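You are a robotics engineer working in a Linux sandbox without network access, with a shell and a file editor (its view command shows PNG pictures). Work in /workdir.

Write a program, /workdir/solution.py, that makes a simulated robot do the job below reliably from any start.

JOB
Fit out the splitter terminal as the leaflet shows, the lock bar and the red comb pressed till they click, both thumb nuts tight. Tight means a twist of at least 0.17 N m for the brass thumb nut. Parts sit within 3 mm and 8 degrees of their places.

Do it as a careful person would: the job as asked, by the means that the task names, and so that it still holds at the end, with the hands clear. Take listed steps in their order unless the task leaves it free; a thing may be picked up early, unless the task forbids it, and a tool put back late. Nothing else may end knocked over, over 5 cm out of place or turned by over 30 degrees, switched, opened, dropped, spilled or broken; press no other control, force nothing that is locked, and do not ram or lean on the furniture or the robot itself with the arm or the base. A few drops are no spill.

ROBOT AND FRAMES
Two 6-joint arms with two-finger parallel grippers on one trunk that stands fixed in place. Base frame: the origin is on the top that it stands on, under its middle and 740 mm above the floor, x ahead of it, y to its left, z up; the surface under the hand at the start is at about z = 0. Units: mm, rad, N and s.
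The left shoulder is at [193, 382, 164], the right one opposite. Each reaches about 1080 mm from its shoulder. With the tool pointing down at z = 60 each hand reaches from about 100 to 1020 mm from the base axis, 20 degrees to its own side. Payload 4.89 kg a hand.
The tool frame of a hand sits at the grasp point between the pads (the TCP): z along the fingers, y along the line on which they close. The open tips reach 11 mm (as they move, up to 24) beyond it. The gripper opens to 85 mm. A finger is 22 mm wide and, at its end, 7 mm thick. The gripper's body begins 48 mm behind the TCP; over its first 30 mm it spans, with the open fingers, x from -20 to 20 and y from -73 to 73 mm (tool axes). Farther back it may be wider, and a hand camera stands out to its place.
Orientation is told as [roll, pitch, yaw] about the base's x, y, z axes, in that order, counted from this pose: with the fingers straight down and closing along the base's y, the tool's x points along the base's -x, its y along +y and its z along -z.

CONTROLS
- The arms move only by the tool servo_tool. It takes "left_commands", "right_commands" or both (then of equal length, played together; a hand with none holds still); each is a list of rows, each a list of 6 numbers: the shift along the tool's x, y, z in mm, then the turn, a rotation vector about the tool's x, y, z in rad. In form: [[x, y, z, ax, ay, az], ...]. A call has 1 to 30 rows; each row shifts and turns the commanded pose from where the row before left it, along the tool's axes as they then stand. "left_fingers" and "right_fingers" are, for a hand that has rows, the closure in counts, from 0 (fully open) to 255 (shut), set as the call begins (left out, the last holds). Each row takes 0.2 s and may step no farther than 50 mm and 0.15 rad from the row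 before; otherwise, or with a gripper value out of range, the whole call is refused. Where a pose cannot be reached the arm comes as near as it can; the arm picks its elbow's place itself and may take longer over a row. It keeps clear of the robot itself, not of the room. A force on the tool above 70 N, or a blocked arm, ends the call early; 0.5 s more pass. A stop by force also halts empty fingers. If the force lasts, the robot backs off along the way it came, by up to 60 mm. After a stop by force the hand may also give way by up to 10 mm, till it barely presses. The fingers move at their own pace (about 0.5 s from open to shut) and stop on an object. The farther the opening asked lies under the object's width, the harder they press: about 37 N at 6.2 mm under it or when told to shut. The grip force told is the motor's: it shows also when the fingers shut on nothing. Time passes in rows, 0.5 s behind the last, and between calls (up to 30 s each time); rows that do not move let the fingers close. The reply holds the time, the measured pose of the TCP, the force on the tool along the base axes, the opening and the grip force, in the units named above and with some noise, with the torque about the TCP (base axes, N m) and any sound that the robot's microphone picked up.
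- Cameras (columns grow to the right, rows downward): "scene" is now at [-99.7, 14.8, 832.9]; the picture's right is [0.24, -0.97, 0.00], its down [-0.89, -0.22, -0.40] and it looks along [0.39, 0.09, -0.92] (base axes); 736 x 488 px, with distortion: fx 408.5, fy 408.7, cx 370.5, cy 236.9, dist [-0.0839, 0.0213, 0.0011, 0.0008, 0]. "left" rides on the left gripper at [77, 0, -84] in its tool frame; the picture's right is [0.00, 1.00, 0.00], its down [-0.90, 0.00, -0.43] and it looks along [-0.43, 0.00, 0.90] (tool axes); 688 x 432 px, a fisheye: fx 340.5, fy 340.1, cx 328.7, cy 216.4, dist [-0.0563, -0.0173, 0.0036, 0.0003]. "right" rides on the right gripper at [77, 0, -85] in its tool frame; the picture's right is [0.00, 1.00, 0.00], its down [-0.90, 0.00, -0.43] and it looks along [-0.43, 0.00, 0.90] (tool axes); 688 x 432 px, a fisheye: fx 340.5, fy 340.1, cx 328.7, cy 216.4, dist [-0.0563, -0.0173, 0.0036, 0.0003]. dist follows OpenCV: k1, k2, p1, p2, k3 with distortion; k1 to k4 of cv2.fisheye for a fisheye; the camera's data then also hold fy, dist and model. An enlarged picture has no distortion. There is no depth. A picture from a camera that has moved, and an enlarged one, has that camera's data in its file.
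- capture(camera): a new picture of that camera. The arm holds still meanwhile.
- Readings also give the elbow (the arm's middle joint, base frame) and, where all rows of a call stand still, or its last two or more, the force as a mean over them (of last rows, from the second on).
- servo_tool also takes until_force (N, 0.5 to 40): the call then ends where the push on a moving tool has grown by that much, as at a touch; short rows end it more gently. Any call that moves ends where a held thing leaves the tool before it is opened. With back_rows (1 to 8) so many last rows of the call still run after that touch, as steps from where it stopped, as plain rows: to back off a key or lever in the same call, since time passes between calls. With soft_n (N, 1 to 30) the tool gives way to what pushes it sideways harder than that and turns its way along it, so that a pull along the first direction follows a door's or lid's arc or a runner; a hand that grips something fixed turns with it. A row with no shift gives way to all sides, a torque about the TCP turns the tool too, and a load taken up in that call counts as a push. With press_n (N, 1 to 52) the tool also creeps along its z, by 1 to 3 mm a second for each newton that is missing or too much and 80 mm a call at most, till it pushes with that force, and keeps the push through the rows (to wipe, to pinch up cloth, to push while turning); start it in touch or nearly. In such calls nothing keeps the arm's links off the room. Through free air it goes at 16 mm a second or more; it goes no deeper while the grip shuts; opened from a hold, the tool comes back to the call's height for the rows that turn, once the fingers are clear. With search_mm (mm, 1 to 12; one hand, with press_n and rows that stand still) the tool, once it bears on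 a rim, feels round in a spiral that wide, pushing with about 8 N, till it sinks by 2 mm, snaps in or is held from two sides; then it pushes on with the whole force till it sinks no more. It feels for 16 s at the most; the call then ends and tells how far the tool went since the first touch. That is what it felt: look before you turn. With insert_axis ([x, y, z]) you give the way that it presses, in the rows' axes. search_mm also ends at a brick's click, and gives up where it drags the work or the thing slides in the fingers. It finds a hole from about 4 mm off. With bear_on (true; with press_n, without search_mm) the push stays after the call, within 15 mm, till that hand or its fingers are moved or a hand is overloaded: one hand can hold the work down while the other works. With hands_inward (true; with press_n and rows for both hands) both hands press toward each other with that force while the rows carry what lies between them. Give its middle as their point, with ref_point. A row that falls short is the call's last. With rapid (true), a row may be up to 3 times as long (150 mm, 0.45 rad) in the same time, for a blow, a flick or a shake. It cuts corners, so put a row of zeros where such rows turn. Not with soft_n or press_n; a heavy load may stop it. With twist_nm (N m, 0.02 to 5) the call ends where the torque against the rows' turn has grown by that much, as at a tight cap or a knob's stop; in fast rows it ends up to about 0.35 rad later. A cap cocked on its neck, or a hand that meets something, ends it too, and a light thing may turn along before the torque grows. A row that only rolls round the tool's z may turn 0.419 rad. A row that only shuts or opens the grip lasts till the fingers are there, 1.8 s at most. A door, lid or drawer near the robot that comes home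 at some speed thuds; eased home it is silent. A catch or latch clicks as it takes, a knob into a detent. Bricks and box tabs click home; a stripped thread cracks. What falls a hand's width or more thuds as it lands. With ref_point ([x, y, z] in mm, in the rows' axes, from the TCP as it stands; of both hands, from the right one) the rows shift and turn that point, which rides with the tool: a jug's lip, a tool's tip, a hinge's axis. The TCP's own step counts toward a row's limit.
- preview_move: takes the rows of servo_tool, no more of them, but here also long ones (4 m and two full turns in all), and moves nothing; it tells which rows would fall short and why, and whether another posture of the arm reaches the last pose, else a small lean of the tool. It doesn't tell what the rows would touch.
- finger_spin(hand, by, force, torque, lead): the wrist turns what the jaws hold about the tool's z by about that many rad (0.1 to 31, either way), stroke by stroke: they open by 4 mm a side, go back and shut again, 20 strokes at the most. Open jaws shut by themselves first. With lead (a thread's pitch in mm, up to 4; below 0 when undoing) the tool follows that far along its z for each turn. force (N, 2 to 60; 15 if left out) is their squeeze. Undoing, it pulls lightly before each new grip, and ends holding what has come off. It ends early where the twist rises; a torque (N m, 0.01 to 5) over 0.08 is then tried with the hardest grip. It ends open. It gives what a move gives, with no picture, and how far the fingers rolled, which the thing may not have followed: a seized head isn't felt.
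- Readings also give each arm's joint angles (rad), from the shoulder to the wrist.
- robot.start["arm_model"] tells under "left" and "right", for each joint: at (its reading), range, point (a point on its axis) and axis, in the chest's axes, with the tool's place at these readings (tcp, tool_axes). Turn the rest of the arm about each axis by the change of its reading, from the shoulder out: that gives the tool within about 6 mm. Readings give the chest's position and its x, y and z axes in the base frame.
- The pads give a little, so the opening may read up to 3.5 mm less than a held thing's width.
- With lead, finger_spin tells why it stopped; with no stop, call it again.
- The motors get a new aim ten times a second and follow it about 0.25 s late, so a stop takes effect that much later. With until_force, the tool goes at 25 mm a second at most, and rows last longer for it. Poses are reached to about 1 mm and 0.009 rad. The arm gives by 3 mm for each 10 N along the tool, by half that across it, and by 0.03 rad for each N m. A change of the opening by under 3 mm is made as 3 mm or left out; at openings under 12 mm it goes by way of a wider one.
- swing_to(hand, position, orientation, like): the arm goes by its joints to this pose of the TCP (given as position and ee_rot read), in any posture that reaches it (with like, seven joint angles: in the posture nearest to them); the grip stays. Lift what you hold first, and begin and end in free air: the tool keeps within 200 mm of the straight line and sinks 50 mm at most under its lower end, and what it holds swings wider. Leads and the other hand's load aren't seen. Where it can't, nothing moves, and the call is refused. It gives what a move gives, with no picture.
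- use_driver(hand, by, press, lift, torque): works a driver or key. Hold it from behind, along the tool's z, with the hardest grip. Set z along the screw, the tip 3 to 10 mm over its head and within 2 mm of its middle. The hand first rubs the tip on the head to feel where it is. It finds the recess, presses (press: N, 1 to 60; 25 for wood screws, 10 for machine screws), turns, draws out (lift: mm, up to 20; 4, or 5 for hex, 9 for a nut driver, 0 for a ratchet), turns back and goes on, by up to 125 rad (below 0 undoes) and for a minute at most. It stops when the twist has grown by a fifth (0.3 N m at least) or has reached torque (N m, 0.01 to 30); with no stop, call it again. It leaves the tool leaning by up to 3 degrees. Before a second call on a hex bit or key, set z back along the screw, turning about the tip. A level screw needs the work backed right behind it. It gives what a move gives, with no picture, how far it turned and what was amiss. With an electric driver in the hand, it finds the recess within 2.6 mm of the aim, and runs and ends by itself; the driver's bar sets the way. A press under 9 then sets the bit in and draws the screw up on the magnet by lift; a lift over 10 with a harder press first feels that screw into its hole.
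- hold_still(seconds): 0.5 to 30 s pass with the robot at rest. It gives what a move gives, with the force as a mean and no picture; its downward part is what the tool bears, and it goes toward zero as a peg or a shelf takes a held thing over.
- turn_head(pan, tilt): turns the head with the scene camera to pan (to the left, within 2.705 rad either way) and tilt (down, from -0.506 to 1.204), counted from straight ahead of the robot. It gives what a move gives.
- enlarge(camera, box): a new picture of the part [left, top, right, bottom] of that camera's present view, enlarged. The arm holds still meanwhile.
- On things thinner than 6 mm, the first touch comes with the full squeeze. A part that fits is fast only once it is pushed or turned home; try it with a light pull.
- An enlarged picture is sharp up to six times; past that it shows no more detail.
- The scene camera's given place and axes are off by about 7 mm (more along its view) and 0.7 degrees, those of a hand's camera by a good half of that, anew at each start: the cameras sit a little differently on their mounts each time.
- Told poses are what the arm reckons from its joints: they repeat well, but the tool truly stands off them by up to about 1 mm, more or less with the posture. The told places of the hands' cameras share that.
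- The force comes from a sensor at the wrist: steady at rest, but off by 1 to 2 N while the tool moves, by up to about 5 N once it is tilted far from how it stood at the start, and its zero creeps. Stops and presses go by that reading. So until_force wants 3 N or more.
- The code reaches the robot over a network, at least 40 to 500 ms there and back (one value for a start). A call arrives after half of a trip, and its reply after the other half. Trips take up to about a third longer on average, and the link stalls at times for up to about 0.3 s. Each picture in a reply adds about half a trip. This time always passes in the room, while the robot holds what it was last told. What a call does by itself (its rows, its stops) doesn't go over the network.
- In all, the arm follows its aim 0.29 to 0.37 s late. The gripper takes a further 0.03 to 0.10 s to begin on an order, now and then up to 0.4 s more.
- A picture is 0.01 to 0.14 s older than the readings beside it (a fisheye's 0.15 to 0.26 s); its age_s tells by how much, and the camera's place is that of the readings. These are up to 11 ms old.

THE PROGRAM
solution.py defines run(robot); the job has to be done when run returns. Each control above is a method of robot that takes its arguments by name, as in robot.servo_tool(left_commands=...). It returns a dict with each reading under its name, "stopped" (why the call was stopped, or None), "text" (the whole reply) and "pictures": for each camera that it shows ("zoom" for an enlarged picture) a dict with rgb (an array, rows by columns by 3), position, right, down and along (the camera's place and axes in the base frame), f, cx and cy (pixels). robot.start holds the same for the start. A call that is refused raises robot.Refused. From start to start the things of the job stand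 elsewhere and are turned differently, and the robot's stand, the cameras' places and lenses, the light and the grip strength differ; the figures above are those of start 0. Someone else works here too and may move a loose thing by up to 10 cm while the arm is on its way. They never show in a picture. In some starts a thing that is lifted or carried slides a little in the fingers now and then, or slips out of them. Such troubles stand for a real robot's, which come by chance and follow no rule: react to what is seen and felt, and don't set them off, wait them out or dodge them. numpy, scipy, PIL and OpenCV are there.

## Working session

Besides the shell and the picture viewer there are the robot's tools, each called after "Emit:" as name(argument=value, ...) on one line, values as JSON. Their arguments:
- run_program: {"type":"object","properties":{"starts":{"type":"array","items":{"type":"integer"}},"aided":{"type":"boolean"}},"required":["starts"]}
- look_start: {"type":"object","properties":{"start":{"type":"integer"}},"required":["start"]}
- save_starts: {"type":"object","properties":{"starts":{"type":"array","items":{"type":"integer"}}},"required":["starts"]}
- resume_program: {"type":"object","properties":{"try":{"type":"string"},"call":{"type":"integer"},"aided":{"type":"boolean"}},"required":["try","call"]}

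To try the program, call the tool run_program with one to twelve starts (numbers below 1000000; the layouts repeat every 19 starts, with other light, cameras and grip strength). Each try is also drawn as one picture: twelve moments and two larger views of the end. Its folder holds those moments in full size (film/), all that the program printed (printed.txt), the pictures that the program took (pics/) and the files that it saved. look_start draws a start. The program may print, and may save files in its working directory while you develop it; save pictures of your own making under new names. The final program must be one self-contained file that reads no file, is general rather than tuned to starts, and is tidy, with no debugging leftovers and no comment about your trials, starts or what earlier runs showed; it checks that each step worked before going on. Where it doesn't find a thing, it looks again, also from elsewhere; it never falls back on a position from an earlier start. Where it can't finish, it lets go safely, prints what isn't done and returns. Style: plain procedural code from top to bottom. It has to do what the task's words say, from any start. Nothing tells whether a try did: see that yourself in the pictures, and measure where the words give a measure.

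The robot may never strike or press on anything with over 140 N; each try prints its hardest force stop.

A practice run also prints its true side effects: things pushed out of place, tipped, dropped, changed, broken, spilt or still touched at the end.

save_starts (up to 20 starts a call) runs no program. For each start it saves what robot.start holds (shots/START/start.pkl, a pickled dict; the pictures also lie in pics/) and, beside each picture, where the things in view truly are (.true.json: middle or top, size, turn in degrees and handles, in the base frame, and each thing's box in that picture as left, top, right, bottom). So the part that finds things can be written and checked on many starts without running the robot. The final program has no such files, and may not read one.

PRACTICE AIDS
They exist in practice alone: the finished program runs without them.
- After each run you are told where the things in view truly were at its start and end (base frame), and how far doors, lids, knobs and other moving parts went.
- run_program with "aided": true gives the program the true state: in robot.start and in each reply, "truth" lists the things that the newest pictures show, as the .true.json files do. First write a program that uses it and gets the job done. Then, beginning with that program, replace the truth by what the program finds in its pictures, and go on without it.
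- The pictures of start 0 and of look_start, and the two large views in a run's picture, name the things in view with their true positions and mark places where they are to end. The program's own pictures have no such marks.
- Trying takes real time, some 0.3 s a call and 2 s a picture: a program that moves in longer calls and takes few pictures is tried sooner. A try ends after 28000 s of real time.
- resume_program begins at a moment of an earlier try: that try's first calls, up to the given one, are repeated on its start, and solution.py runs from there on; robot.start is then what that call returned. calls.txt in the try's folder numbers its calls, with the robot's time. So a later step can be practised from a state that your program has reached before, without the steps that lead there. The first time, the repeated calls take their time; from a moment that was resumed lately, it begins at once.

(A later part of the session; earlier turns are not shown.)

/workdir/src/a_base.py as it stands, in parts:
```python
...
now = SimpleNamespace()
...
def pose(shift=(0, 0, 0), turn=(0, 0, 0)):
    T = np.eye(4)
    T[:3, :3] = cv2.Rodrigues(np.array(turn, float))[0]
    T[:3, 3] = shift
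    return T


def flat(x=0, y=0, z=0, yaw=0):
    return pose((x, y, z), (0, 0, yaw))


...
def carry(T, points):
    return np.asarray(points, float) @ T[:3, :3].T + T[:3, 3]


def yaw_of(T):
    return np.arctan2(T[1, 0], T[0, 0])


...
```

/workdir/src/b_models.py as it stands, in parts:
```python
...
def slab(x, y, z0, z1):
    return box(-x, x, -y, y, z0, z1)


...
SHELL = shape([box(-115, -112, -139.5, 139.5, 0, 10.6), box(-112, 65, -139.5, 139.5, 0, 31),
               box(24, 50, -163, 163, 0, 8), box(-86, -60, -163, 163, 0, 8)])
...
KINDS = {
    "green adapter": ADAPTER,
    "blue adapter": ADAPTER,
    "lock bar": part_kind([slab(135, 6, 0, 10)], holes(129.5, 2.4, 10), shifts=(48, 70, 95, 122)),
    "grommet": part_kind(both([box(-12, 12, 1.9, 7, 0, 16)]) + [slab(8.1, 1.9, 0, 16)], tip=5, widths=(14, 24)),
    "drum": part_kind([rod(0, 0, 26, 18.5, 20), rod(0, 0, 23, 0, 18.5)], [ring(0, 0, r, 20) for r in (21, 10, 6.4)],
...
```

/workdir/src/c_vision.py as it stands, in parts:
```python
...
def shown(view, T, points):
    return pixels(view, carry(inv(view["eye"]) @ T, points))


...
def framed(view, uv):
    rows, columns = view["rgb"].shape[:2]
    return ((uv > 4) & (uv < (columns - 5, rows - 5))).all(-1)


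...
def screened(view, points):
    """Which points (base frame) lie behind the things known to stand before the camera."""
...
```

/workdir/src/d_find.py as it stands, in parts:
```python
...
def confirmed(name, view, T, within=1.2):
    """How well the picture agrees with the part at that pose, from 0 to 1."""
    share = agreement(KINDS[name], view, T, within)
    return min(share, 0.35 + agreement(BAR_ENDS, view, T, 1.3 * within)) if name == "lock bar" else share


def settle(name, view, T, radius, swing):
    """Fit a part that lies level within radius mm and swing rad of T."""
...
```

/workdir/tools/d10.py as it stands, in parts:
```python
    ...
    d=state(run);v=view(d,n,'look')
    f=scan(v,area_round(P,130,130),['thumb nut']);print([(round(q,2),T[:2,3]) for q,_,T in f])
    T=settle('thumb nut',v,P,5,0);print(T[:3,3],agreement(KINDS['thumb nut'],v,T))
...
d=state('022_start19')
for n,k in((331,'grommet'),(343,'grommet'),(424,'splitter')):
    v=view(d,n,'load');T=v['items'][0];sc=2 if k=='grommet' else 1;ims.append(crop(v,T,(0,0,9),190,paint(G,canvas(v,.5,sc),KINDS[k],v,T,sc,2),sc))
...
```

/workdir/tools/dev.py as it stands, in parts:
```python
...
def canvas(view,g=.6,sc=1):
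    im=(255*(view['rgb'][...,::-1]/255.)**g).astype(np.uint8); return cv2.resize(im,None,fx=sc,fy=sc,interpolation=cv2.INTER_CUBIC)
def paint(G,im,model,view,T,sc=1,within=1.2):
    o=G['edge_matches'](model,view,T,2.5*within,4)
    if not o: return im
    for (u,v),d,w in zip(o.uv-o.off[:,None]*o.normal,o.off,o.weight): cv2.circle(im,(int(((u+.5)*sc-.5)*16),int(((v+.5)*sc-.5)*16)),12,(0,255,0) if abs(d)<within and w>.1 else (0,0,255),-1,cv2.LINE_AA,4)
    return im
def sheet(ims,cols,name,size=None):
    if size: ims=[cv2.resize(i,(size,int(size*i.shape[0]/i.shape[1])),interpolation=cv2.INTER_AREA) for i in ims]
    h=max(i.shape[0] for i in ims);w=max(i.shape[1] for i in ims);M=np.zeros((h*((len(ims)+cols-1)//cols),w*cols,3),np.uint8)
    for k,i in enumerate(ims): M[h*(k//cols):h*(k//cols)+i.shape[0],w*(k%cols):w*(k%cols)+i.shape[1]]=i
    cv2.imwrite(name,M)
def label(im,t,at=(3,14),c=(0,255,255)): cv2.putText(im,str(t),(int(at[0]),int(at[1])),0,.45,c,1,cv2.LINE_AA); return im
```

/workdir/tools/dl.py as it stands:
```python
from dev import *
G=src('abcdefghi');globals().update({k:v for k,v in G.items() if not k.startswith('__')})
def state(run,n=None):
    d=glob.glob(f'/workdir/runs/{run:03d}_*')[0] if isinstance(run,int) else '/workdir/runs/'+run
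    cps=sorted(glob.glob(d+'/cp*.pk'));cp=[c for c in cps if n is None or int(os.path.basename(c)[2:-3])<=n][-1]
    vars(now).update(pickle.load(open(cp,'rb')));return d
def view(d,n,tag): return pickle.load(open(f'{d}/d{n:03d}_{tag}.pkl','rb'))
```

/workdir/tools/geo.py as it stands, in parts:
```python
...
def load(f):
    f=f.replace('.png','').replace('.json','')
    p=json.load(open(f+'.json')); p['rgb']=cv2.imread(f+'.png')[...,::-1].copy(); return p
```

```bash
cd /workdir; ls tools runs meas shots pics| head -150; cat tools/dev.py tools/pm.py tools/truth.py tools/d3.py; cat mk; nproc; free -g
```

```text
meas:
HL.pk
bar0.pkl
bar1.pkl
bounds.pk
cass0.pkl
cass1.pkl
comb0.pkl
comb1.pkl
cover0.pkl
cover1.pkl
drum0.pkl
drum1.pkl
endpost0.pkl
endpost1.pkl
fing0.pkl
fing1.pkl
fing2.pkl
fing3.pkl
fing4.pkl
fing5.pkl
green0.pkl
green1.pkl
grom0.pkl
grom1.pkl
h1.pk
h2.pk
h3.pk
l0.pkl
l1.pkl
l2.pkl
l3.pkl
mast0.pkl
notch0.pkl
notch1.pkl
nut0.pkl
nut1.pkl
peg0.pkl
peg1.pkl
post0.pkl
post1.pkl
probe.pk
r0.pkl
r1.pkl
r2.pkl
r3.pkl
r4.pkl
sc0.pkl
sc1.pkl
sc2.pkl
sc3.pkl
sc4.pkl
side0.pkl
side1.pkl
side2.pkl
spacer0.pkl
spacer1.pkl
split0.pkl
split1.pkl
stud0.pkl
stud1.pkl

pics:

runs:
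002_start0
003_start0
004_start0
005_start0
006_start0
007_start1
008_start0
010_start0
011_start0
012_start0
012_start18
013_start1
013_start11
013_start13
013_start2
013_start3
013_start5
013_start7
013_start9
014_start7
015_start7
016_start7
017_start7
018_start7
019_start7
020_start7
021_start7
022_start19
022_start20
022_start21
022_start22
023_start19
024_start19
025_start19

shots:
0
1
10
11
12
13
14
15
16
17
18
19
2
20
3
37
38
4
5
6
7
8
9

tools:
d1.py
d10.py
d11.py
d2.py
d3.py
d4.py
d5.py
d6.py
d7.py
d8.py
d9.py
dev.py
dims.py
dl.py
ed.py
fit0.py
geo.py
h1.py
h2.py
h3.py
kin.py
lg.py
mont.py
mv.py
import sys,glob,pickle,json,time,os
def src(*names):
    g={}
    for f in sorted(glob.glob('/workdir/src/*.py')):
        if not names or os.path.basename(f)[0] in names[0]: exec(compile(open(f).read(),f,'exec'),g)
    return g
import numpy as np,cv2
np.set_printoptions(precision=2,suppress=True,linewidth=170)
def loadpic(f):
    f=f.replace('.png','').replace('.json','')
    p=json.load(open(f+'.json')); p['rgb']=cv2.imread(f+'.png')[...,::-1].copy(); return p
def canvas(view,g=.6,sc=1):
    im=(255*(view['rgb'][...,::-1]/255.)**g).astype(np.uint8); return cv2.resize(im,None,fx=sc,fy=sc,interpolation=cv2.INTER_CUBIC)
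def paint(G,im,model,view,T,sc=1,within=1.2):
    o=G['edge_matches'](model,view,T,2.5*within,4)
    if not o: return im
    for (u,v),d,w in zip(o.uv-o.off[:,None]*o.normal,o.off,o.weight): cv2.circle(im,(int(((u+.5)*sc-.5)*16),int(((v+.5)*sc-.5)*16)),12,(0,255,0) if abs(d)<within and w>.1 else (0,0,255),-1,cv2.LINE_AA,4)
    return im
def sheet(ims,cols,name,size=None):
    if size: ims=[cv2.resize(i,(size,int(size*i.shape[0]/i.shape[1])),interpolation=cv2.INTER_AREA) for i in ims]
    h=max(i.shape[0] for i in ims);w=max(i.shape[1] for i in ims);M=np.zeros((h*((len(ims)+cols-1)//cols),w*cols,3),np.uint8)
    for k,i in enumerate(ims): M[h*(k//cols):h*(k//cols)+i.shape[0],w*(k%cols):w*(k%cols)+i.shape[1]]=i
    cv2.imwrite(name,M)
def label(im,t,at=(3,14),c=(0,255,255)): cv2.putText(im,str(t),(int(at[0]),int(at[1])),0,.45,c,1,cv2.LINE_AA); return im
import sys,pickle,numpy as np,cv2
out=sys.argv[1];cols=int(sys.argv[2]);size=int(sys.argv[3]);g=float(sys.argv[4])
ims=[]
for f in sys.argv[5:]:
    im=pickle.load(open(f,'rb'))['rgb'][...,::-1] if f.endswith('pkl') else cv2.imread(f)
    im=(255*(im/255.)**g).astype(np.uint8); im=cv2.resize(im,(size,int(size*im.shape[0]/im.shape[1])),interpolation=cv2.INTER_AREA)
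    cv2.putText(im,f.split('/')[-1][:-4],(3,14),0,.5,(0,255,255),1); ims.append(im)
h=max(i.shape[0] for i in ims); M=np.zeros((h*((len(ims)+cols-1)//cols),size*cols,3),np.uint8)
for k,i in enumerate(ims): M[h*(k//cols):h*(k//cols)+i.shape[0],size*(k%cols):size*(k%cols+1)]=i
cv2.imwrite(out,M)
import json
def truth(s):
    T={}
    for c in ['scene','left','right']:
        for t in json.load(open(f'/workdir/shots/{s}/pics/000_{c}.true.json'))['things']:
            T[(t['name'],tuple(t['centre']))]=t
    return [T[k] for k in sorted(T)]
from dev import *
from truth import truth
from d1 import nm
G=src('abcdef');globals().update({k:v for k,v in G.items() if not k.startswith('__')})
def setup(st):
    d=glob.glob(f'/workdir/runs/01[23]_start{st}')[0];now.housing=H=pickle.load(open(d+'/state.pk','rb'))[0];now.reply={'head pan, tilt':(0,1.2)};set_furniture(find_leaflet(pickle.load(open(d+'/mid.pkl','rb'))))
    balls=np.vstack([np.hstack(arm_balls(h,(flat(150,170*SIDES[h],560,-.8*SIDES[h])@DOWN)[None],hand_balls(85))[0])[0] for h in SIDES]+[mast_balls()[0][:12]])
    return d,H,balls
if __name__=='__main__':
  for st in sys.argv[1:]:
    d,H,balls=setup(st);TR=[(nm(t['name'])[0],t) for t in truth(int(st)) if nm(t['name'])]
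    out={k:[] for k in KINDS};t0=time.time();ims=[]
    for k,(x,y) in enumerate(itertools.product((-170,160),(-340,0,340))):
        v=pickle.load(open(f'{d}/tile{k}.pkl','rb'));c=carry(H,(x,y,0));v['balls']=balls;area=(c[0]-200,c[0]+200,c[1]-260,c[1]+260)
        im=canvas(v)
        for s,name,T in scan(v,area,KINDS):
            ok=[n for n,t in TR if np.hypot(*(t['centre'][:2]-T[:2,3]))<6 and n==name]
            out[name].append((s,bool(ok),*T[:2,3]))
            if s>.5: paint(G,im,KINDS[name],v,T)
        pts,_,seen=top_view(v,area,9,6.);b=blocked(v,pts[seen])
        for u in shown(v,np.eye(4),pts[seen][b]).astype(int): cv2.circle(im,tuple(u),1,(255,0,255),-1)
        ims.append(im)
    sheet(ims[::-1],3,f'/workdir/v/s{st}.png',660)
    print(st,'%.1fs'%(time.time()-t0))
    for name in out: print('  ',name,sum(n==name for n,t in TR),' '.join('%d%s'%(100*s,'*'*ok) for s,ok,_,_ in sorted(out[name])[::-1][:9] if s>.3))
#!/bin/sh
cd /workdir; cat src/*.py dbg.py exp.py > solution.py; python -m py_compile solution.py
2
               total        used        free      shared  buff/cache   available
Mem:               3           0           2           0           0           3
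Swap:              0           0           0
```

View /workdir/start0/pics/000_scene.png

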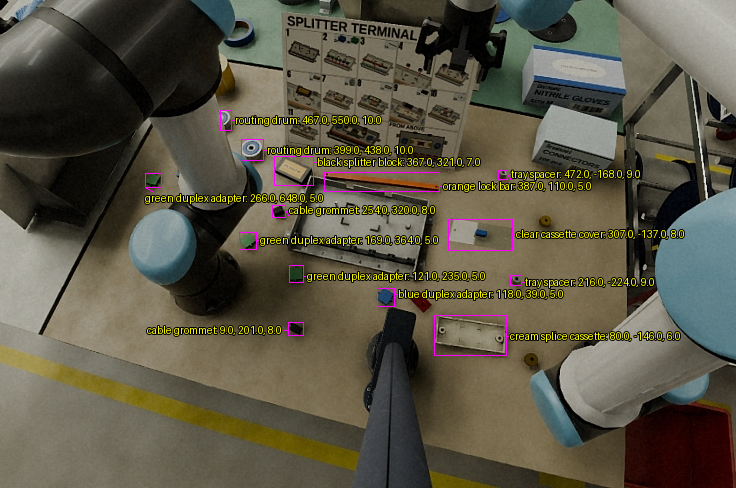

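```bash
cd /workdir; ls runs/022_start21 | head -30; ls runs/022_start21/pics | head -8; ls runs/022_start21/pics | wc -l; cat runs/022_start21/log.txt | cut -c1-170 | head -60; du -sh runs; df -h /workdir | tail -1
```

```text
calls.txt
cp038.pk
cp054.pk
cp070.pk
cp086.pk
cp116.pk
cp133.pk
cp163.pk
cp186.pk
cp202.pk
cp218.pk
cp235.pk
cp254.pk
cp283.pk
cp299.pk
cp331.pk
cp361.pk
cp399.pk
cp415.pk
cp435.pk
cp465.pk
d041_look.jpg
d041_look.pkl
d049_load.jpg
d049_load.pkl
d054_seated.jpg
d054_seated.pkl
d057_look.jpg
d057_look.pkl
d065_load.jpg
000_left.json
000_left.png
000_right.json
000_right.png
000_scene.json
000_scene.png
007_zoom.json
007_zoom.png
180
15 31 calibrated left 4 [1.79 4.06 2.84 0.38 -5.49 -0.37] [334.86 -20.08 -0.16 -0.08 0.11 3.64] 1.15
28 60 calibrated right 4 [0.5 -4.91 2.06 -3.06 -8.99 -3.72] [334.59 -20.23 -0.15 0.04 0.2 0.93] 1.34
38 67 [('lock ba', 96), ('drum', 99), ('drum', 98), ('green a', 96), ('cassett', 79), ('grommet', 86), ('comb', 84), ('green a', 82), ('thumb n', 83), ('blue ad', 82), ('
38 67 CHECKPOINT
45 98 take green adapter left True short -0.50 width 27.20 36.50 [0.2 -0.7 0.5]
49 108 load [-0.31 -0.16 -0. 0.04 0.14 0.25] 0.94 loose [-1.84 -1.63 36.89] 0.83
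49 108 seat [0.48 0.12 -0.04 0.66 -0.26 3.74]
51 113 insert green adapter miss [-0.43 0.31 0.8 ] short 0.07 [-2.2 0.5 6. ] None
54 116 seat [0.54 0.69 -0.22 0.34 -0.34 3.39]
54 116 seated [-0.13 -0.37 0.48 -1.05 -0.53 2.65] 0.96
54 116 CHECKPOINT
61 130 take green adapter left True short -0.40 width 27.20 36.80 [-0.2 0. 1.4]
65 136 load [0.06 -0.05 0.08 -0.05 -0.1 0.32] 0.92 loose [-0.11 0.38 -2.47] 0.93
65 136 seat [0.39 0.24 -0.17 0.22 -0.11 3.44]
67 141 insert green adapter miss [0.22 0.41 -0.85] short 0.49 [-1.4 1.8 9.2] None
70 144 seat [0.41 0.52 -0.22 0.25 -0.85 3.3 ]
70 144 seated [-0.26 0.07 0.45 -0.1 1. 0.89] 0.91
70 144 CHECKPOINT
77 158 take green adapter left True short 0.10 width 27.50 37.00 [-0.5 -0.4 0.9]
81 165 load [1.05 0.03 -0.01 -0.15 -0.05 1.47] 0.93 loose [1.07 -0.04 -4.42] 0.92
81 165 seat [0.15 0.26 -0.06 0.59 -0.17 2.17]
83 170 insert green adapter miss [0.27 0. 3.57] short -0.01 [-1.4 1.2 9.6] None
86 174 seat [0.09 0.11 0.26 0.6 -0.44 2.39]
86 174 seated [-0.18 -0.26 0.45 -1.49 0.22 5.44] 0.92
86 174 CHECKPOINT
94 194 take green adapter left False short 0.00 width 34.30 36.50 [2.2 -1.6 0. ]
98 203 put down [144.57 4.59] 0.32 stopped in row 9 (left hand)
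107 219 take green adapter left True short -0.50 width 27.20 37.30 [0. -0.7 0.3]
111 227 load [-0.48 -0.31 -0.06 0.06 -0.32 0.08] 0.76 loose [-1.1 -1.1 -4.47] 0.80
111 227 seat [0.28 0.34 -0.25 -0.6 0.32 2.59]
113 232 insert green adapter miss [-0.37 0.41 -3.64] short 0.23 [-0.1 0. -0.1] stopped in row 8 (left hand)
116 235 seat [0.23 0.15 0.02 -1.05 0.47 3.08]
116 235 seated [0.32 0.27 0.55 0.09 1.13 0.78] 0.93
116 235 CHECKPOINT
124 258 take blue adapter right True short -0.30 width 27.20 37.30 [-0.5 0. -0.6]
128 269 load [0.55 0.19 -0.04 0.02 0.4 0.01] 0.78 loose [-0.05 0.62 11.38] 0.75
128 269 seat [-0.45 -0.13 -0.07 -0.18 0.61 0.46]
130 274 insert blue adapter miss [0.36 0.14 4.42] short -0.04 [-1.5 -5.8 5.6] None
133 277 seat [-0.1 -0.64 -0.34 -0.14 0.18 0.45]
133 277 seated [0.57 0.2 0.77 0.24 3.63 -0.22] 0.90
133 277 CHECKPOINT
141 299 take blue adapter left False short 0.10 width 27.20 37.10 [1.1 -1. 1.3]
145 307 put down [288.31 279.73] 0.00 stopped in row 10 (left hand)
154 322 take blue adapter left True short -0.30 width 27.20 37.40 [-0.3 0.1 0.7]
158 332 load [0.74 0.26 0.02 -0.17 0.05 0.36] 0.79 loose [1.52 -0.93 -9.8 ] 0.76
158 332 seat [0.11 0.19 -0.4 -0.4 0.05 2.58]
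160 338 insert blue adapter miss [-0. -0.03 3.64] short 0.46 [-0.1 -3. 7.9] None
163 341 seat [0.12 0.13 -0.26 -0.25 0.45 3.13]
163 341 seated [0.03 0.11 0.25 0.12 -1.64 -0.61] 0.89
163 341 CHECKPOINT
170 354 take lock bar left True short -0.30 width 12.10 32.30 [0. -0.9 -0.2]
174 361 load [-0.23 -0.01 0.18 0.02 -1.12 2.67] 0.92 loose [-0.43 0.84 -20.58] 0.91
174 361 seat [0.19 0.37 -0.11 -0.05 -0.08 0.59]
176 366 insert lock bar miss [0.24 0.06 0.95] short 1.68 [0.9 -0.9 2.4] stopped in row 8 (left hand)
180 373 touch 0 0.25
181 376 TEXT ['heard: snap']
181 376 press -1.35 [-3.7 5.2 16.6] True
186 382 seat [0.22 -0.03 -0.08 -0.85 0.03 2.13]
186 382 seated [-0.98 0.17 0.54 -0.03 -3.19 -0.75] 1.00
186 382 CHECKPOINT
1.9G	runs
/dev/vda        252G  3.6G   78G   5% /
```

```bash
cd /workdir/tools; cat > d12.py <<'E'
from dl import *
# confusion of kinds by edges alone in the close looks
small=['green adapter','grommet','spacer','comb','thumb nut','drum','splitter']
res={}
for run in ['022_start20','022_start21','022_start22']:
    for f in sorted(glob.glob(f'/workdir/runs/{run}/d*_look.pkl'))[::3]:
        n=int(os.path.basename(f)[1:4]);d=state(run,n);v=view(d,n,'look')
        v=dict(v,screens=v['screens']+[(SHELL,now.housing)])
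        for p in now.parts:
            if p.name not in small+['blue adapter']: continue
            uv=shown(v,p.pose,slab(*KINDS[p.name].size[:2],0,10))
            if not framed(v,uv).all() or screened(v,carry(p.pose,slab(*KINDS[p.name].size[:2],0,10))).any(): continue
            nm=p.name.replace('blue','green')
            if len(res.get((nm,nm),[]))>7: continue
            for k in small:
                T=settle(k,v,flat(*p.pose[:2,3],0,yaw_of(p.pose)),8,np.pi/2 if k!=nm else .2)
                res.setdefault((nm,k),[]).append(confirmed(k,v,T))
for a in small:
    print(a)
    for b in small: print('    ',b.ljust(14),' '.join('%2d'%(100*x) for x in res.get((a,b),[])))
E
time python d12.py
```

```text
green adapter
     green adapter  95 70 77  0 90 84 78 86
     grommet        19 29 25  0 32 46 31 36
     spacer         23 21 16  0 18 13 19 15
     comb           43 37 37  0 44 43 50 50
     thumb nut      23 19 22  0 25 23 24 28
     drum           10  9 11  2 13  8 11 17
     splitter        7  6  6  3  5 10  4 13
grommet
     green adapter  41 26 43 25 36 27
     grommet        71 14 73 88 77 93
     spacer         40 17 31 22 29 20
     comb           50 18 31 21 32 26
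     thumb nut      24 37 45 23 22 28
     drum           10  7 14  7  9  6
     splitter       11  8 10  9 11  7
spacer
     green adapter  14
     grommet        20
     spacer         85
     comb           11
     thumb nut      19
     drum            7
     splitter        3
comb
     green adapter  39
     grommet        53
     spacer         24
     comb           54
     thumb nut      30
     drum           21
     splitter       15
thumb nut
     green adapter  26 26  0  0  0  0 21 17
     grommet        33 39  0  0  0  0 29 28
     spacer         21 27  0  0  0  0 30 21
     comb           32 35  0  0  0  0 22 23
     thumb nut      69 84  0  0  0  0 74 81
     drum           11 13  3  2  2  1 12  7
     splitter        8  6  2  5  5  2  9  4
drum
     green adapter  20 23  0 25
     grommet        21 34  0 31
     spacer         36 49  0 38
     comb           19 31  0 28
     thumb nut      27 28  0 34
     drum           88 95  1 96
     splitter       13 15  4 14
splitter
     green adapter  
     grommet        
     spacer         
     comb           
     thumb nut      
     drum           
     splitter       
real	0m13.815s
user	0m12.171s
sys	0m0.605s
```

```bash
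cd /workdir/tools; cat > d12.py <<'E'
from dl import *
small=['green adapter','grommet','spacer','comb','thumb nut','drum','splitter']
ims=[]
for run in ['022_start20','022_start21','022_start22']:
    for f in sorted(glob.glob(f'/workdir/runs/{run}/d*_look.pkl'))[::3]:
        n=int(os.path.basename(f)[1:4]);d=state(run,n);v=view(d,n,'look')
        v=dict(v,screens=v['screens']+[(SHELL,now.housing)])
        for p in now.parts:
            uv=shown(v,p.pose,slab(*KINDS[p.name].size[:2],0,10))
            if not framed(v,uv).all() or screened(v,carry(p.pose,slab(*KINDS[p.name].size[:2],0,10))).any(): continue
            T=settle(p.name,v,flat(*p.pose[:2,3],0,yaw_of(p.pose)),8,.2);q=confirmed(p.name,v,T)
            if q<.6:
                im=paint(G,canvas(v),KINDS[p.name],v,T);label(im,f'{run} {n} {p.name} {q:.2f}',(5,30));ims.append(im)
print(len(ims));sheet(ims[:12],4,'/workdir/v/a.png',440)
E
rm -f ../v/*; python d12.py
```

```text
9
```

View /workdir/v/a.png

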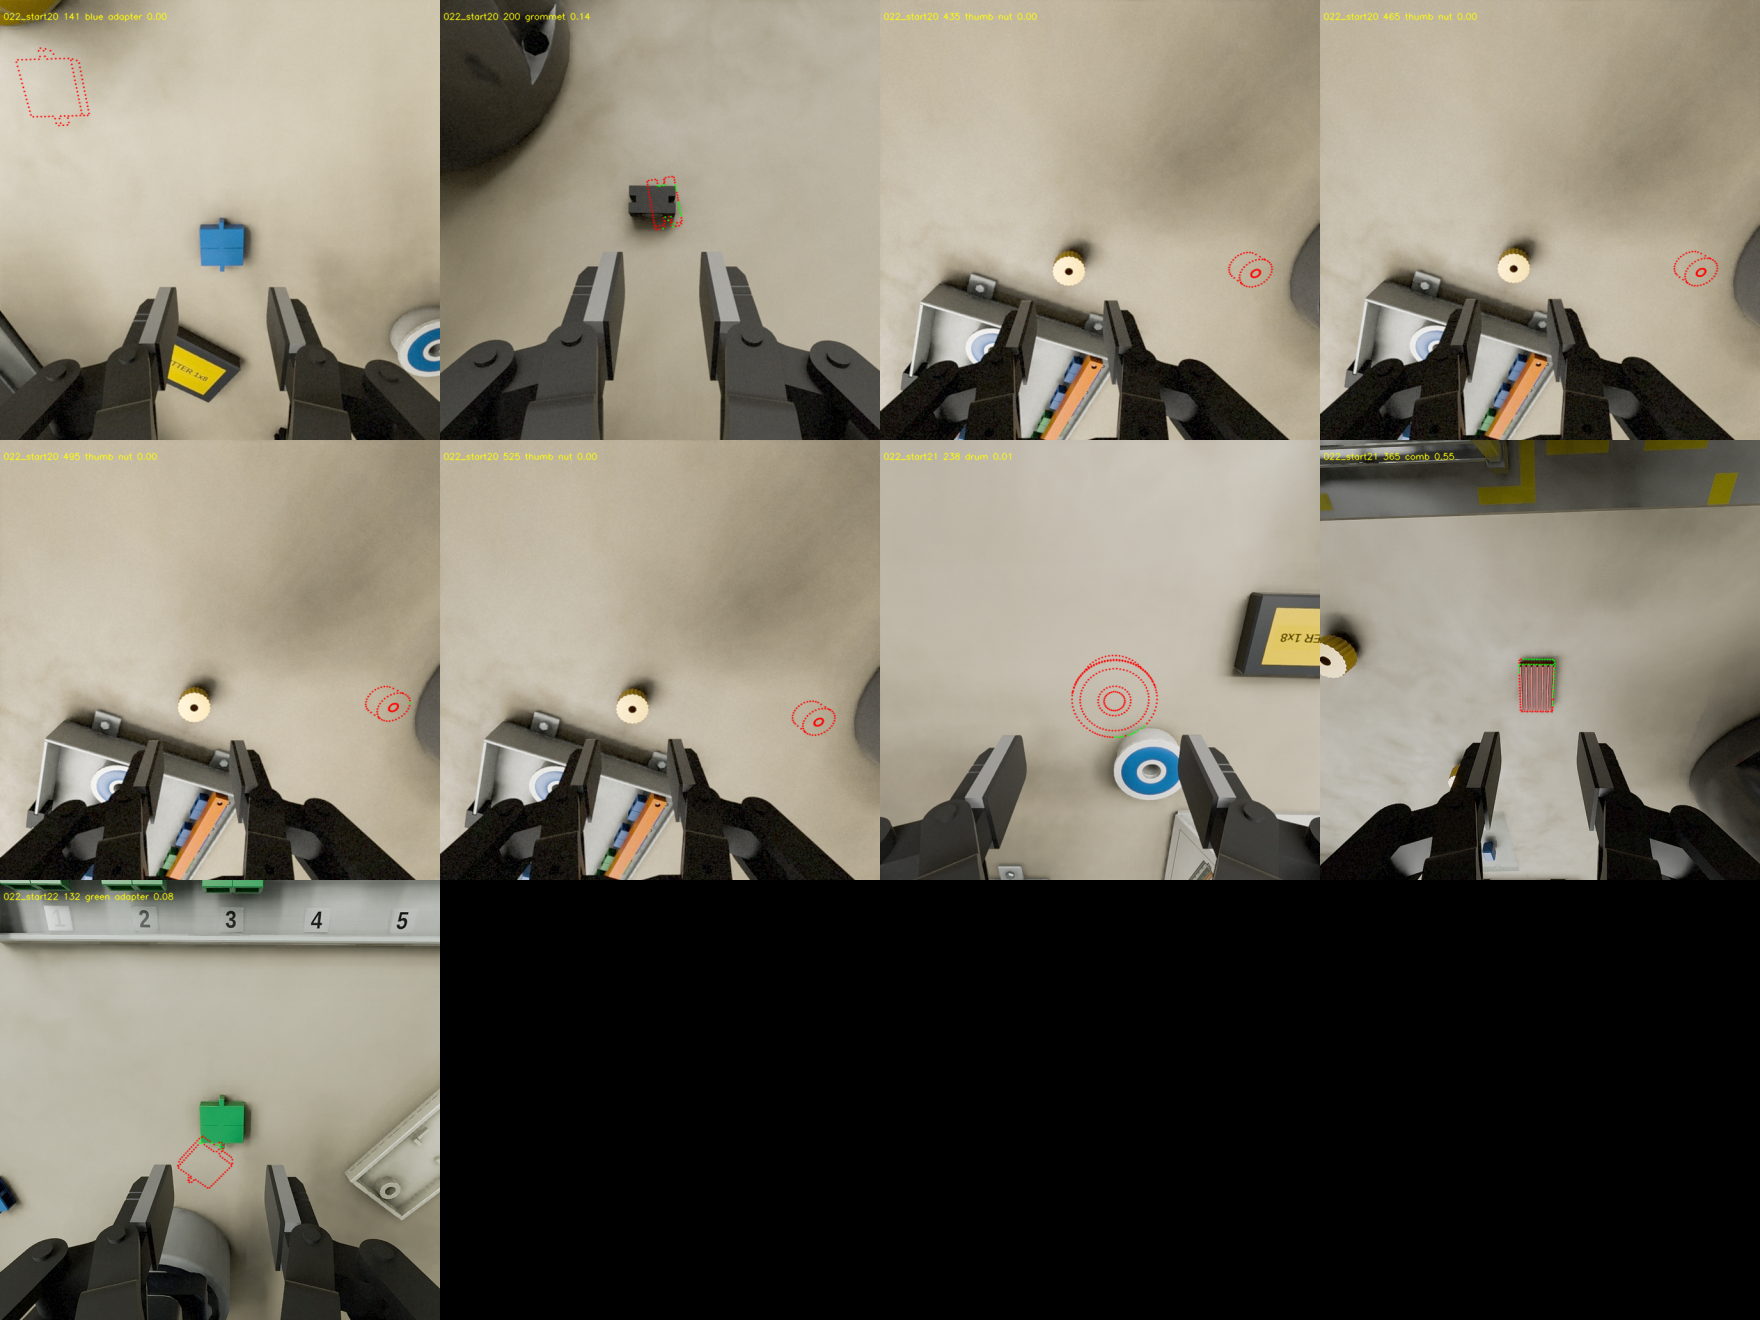

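```bash
cd /workdir; grep -h "take thumb\|take comb\|take cover\|take gromm" runs/022*/log.txt | cut -c1-100 | head -14; grep -h -A3 "take thumb\|take comb" runs/022_start21/log.txt | cut -c1-170; python - <<'E'
import pickle
v=pickle.load(open('/workdir/runs/022_start21/d041_look.pkl','rb'));print(v['rgb'].shape,v['f'])
E
```

```text
297 635 take grommet right True short -0.10 width 14.00 27.50 [0.6 0.1 -0.2]
314 668 take grommet left False short 0.00 width 14.00 28.10 [-0.1 -0.4 0.1]
327 690 take grommet left True short 0.30 width 14.00 27.90 [0.7 -0.1 0.5]
358 741 take grommet left True short 0.00 width 14.00 27.30 [0.5 -0.2 -0.2]
520 1062 take comb right False short -0.20 width 39.90 23.60 [1. 0.2 -0.1]
533 1084 take comb right True short 0.00 width 24.50 31.40 [0.6 0.4 -0.2]
558 1134 take cover right True short 0.10 width 11.90 28.70 [0.9 0.7 -0.1]
578 1167 take thumb nut right True short 0.10 width 24.80 31.30 [-0.3 0.5 2.6]
187 378 take grommet right True short 0.00 width 14.00 23.80 [-0.5 -0.5 1.5]
204 410 take grommet left False short -0.70 width 24.00 23.60 [0.2 0.5 -2.1]
217 433 take grommet left True short 0.30 width 14.00 23.10 [-0.1 0.6 -0.3]
334 675 take comb right True short -0.60 width 24.00 23.50 [0.4 -0.4 0.5]
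359 724 take cover left True short -0.50 width 12.00 23.30 [0.6 0.8 0.4]
377 761 take thumb nut right False short 0.60 width 24.80 31.00 [-0.7 -1. 1.4]
369 775 take comb right False short -0.50 width 24.00 36.70 [-0.1 0.9 -0.9]
373 782 put down [325.01 -470.24] 0.68 stopped in row 9 (right hand)
382 796 take comb right True short -0.50 width 24.00 36.10 [-0.7 0.6 0.2]
386 804 load [-0.22 -0.03 -0.16 -0.07 0.39 3.55] 0.79 loose [0.82 -1.71 -4.45] 0.79
386 804 seat [-0.12 0.09 0.14 0.2 0.8 0.75]
388 809 insert comb miss [-0.27 0.32 3.06] short 2.20 [-0.2 0.9 1.1] stopped in row 6 (right hand)
--
422 871 take thumb nut right True short 0.20 width 24.80 46.10 [-1.2 0. -0.3]
426 880 load [0.37 0.12 0.03 -0.01 -0.05 0. ] 0.73 loose [0.22 0.96 -36.69] 0.81
426 880 seat [-0.47 0.07 0.14 0.36 0.62 1.49]
428 885 insert thumb nut miss [-0.52 -0.5 -0.22] short 6.44 [-0.4 0.2 0.1] stopped in row 11 (right hand)
--
452 1081 take thumb nut right True short 0.50 width 24.80 46.30 [-0.8 0.3 -0.7]
456 1089 load [0.15 0.03 0.05 -0.04 -0.11 -0. ] 0.75 loose [0.79 0.01 -37.45] 0.75
456 1089 seat [-0.73 -0.04 0.28 -0.34 0.46 -1.17]
458 1094 insert thumb nut miss [-0. -0.03 2.05] short 6.52 [0. 0.1 -1.2] stopped in row 10 (right hand)
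(688, 688, 3) 439.0
```

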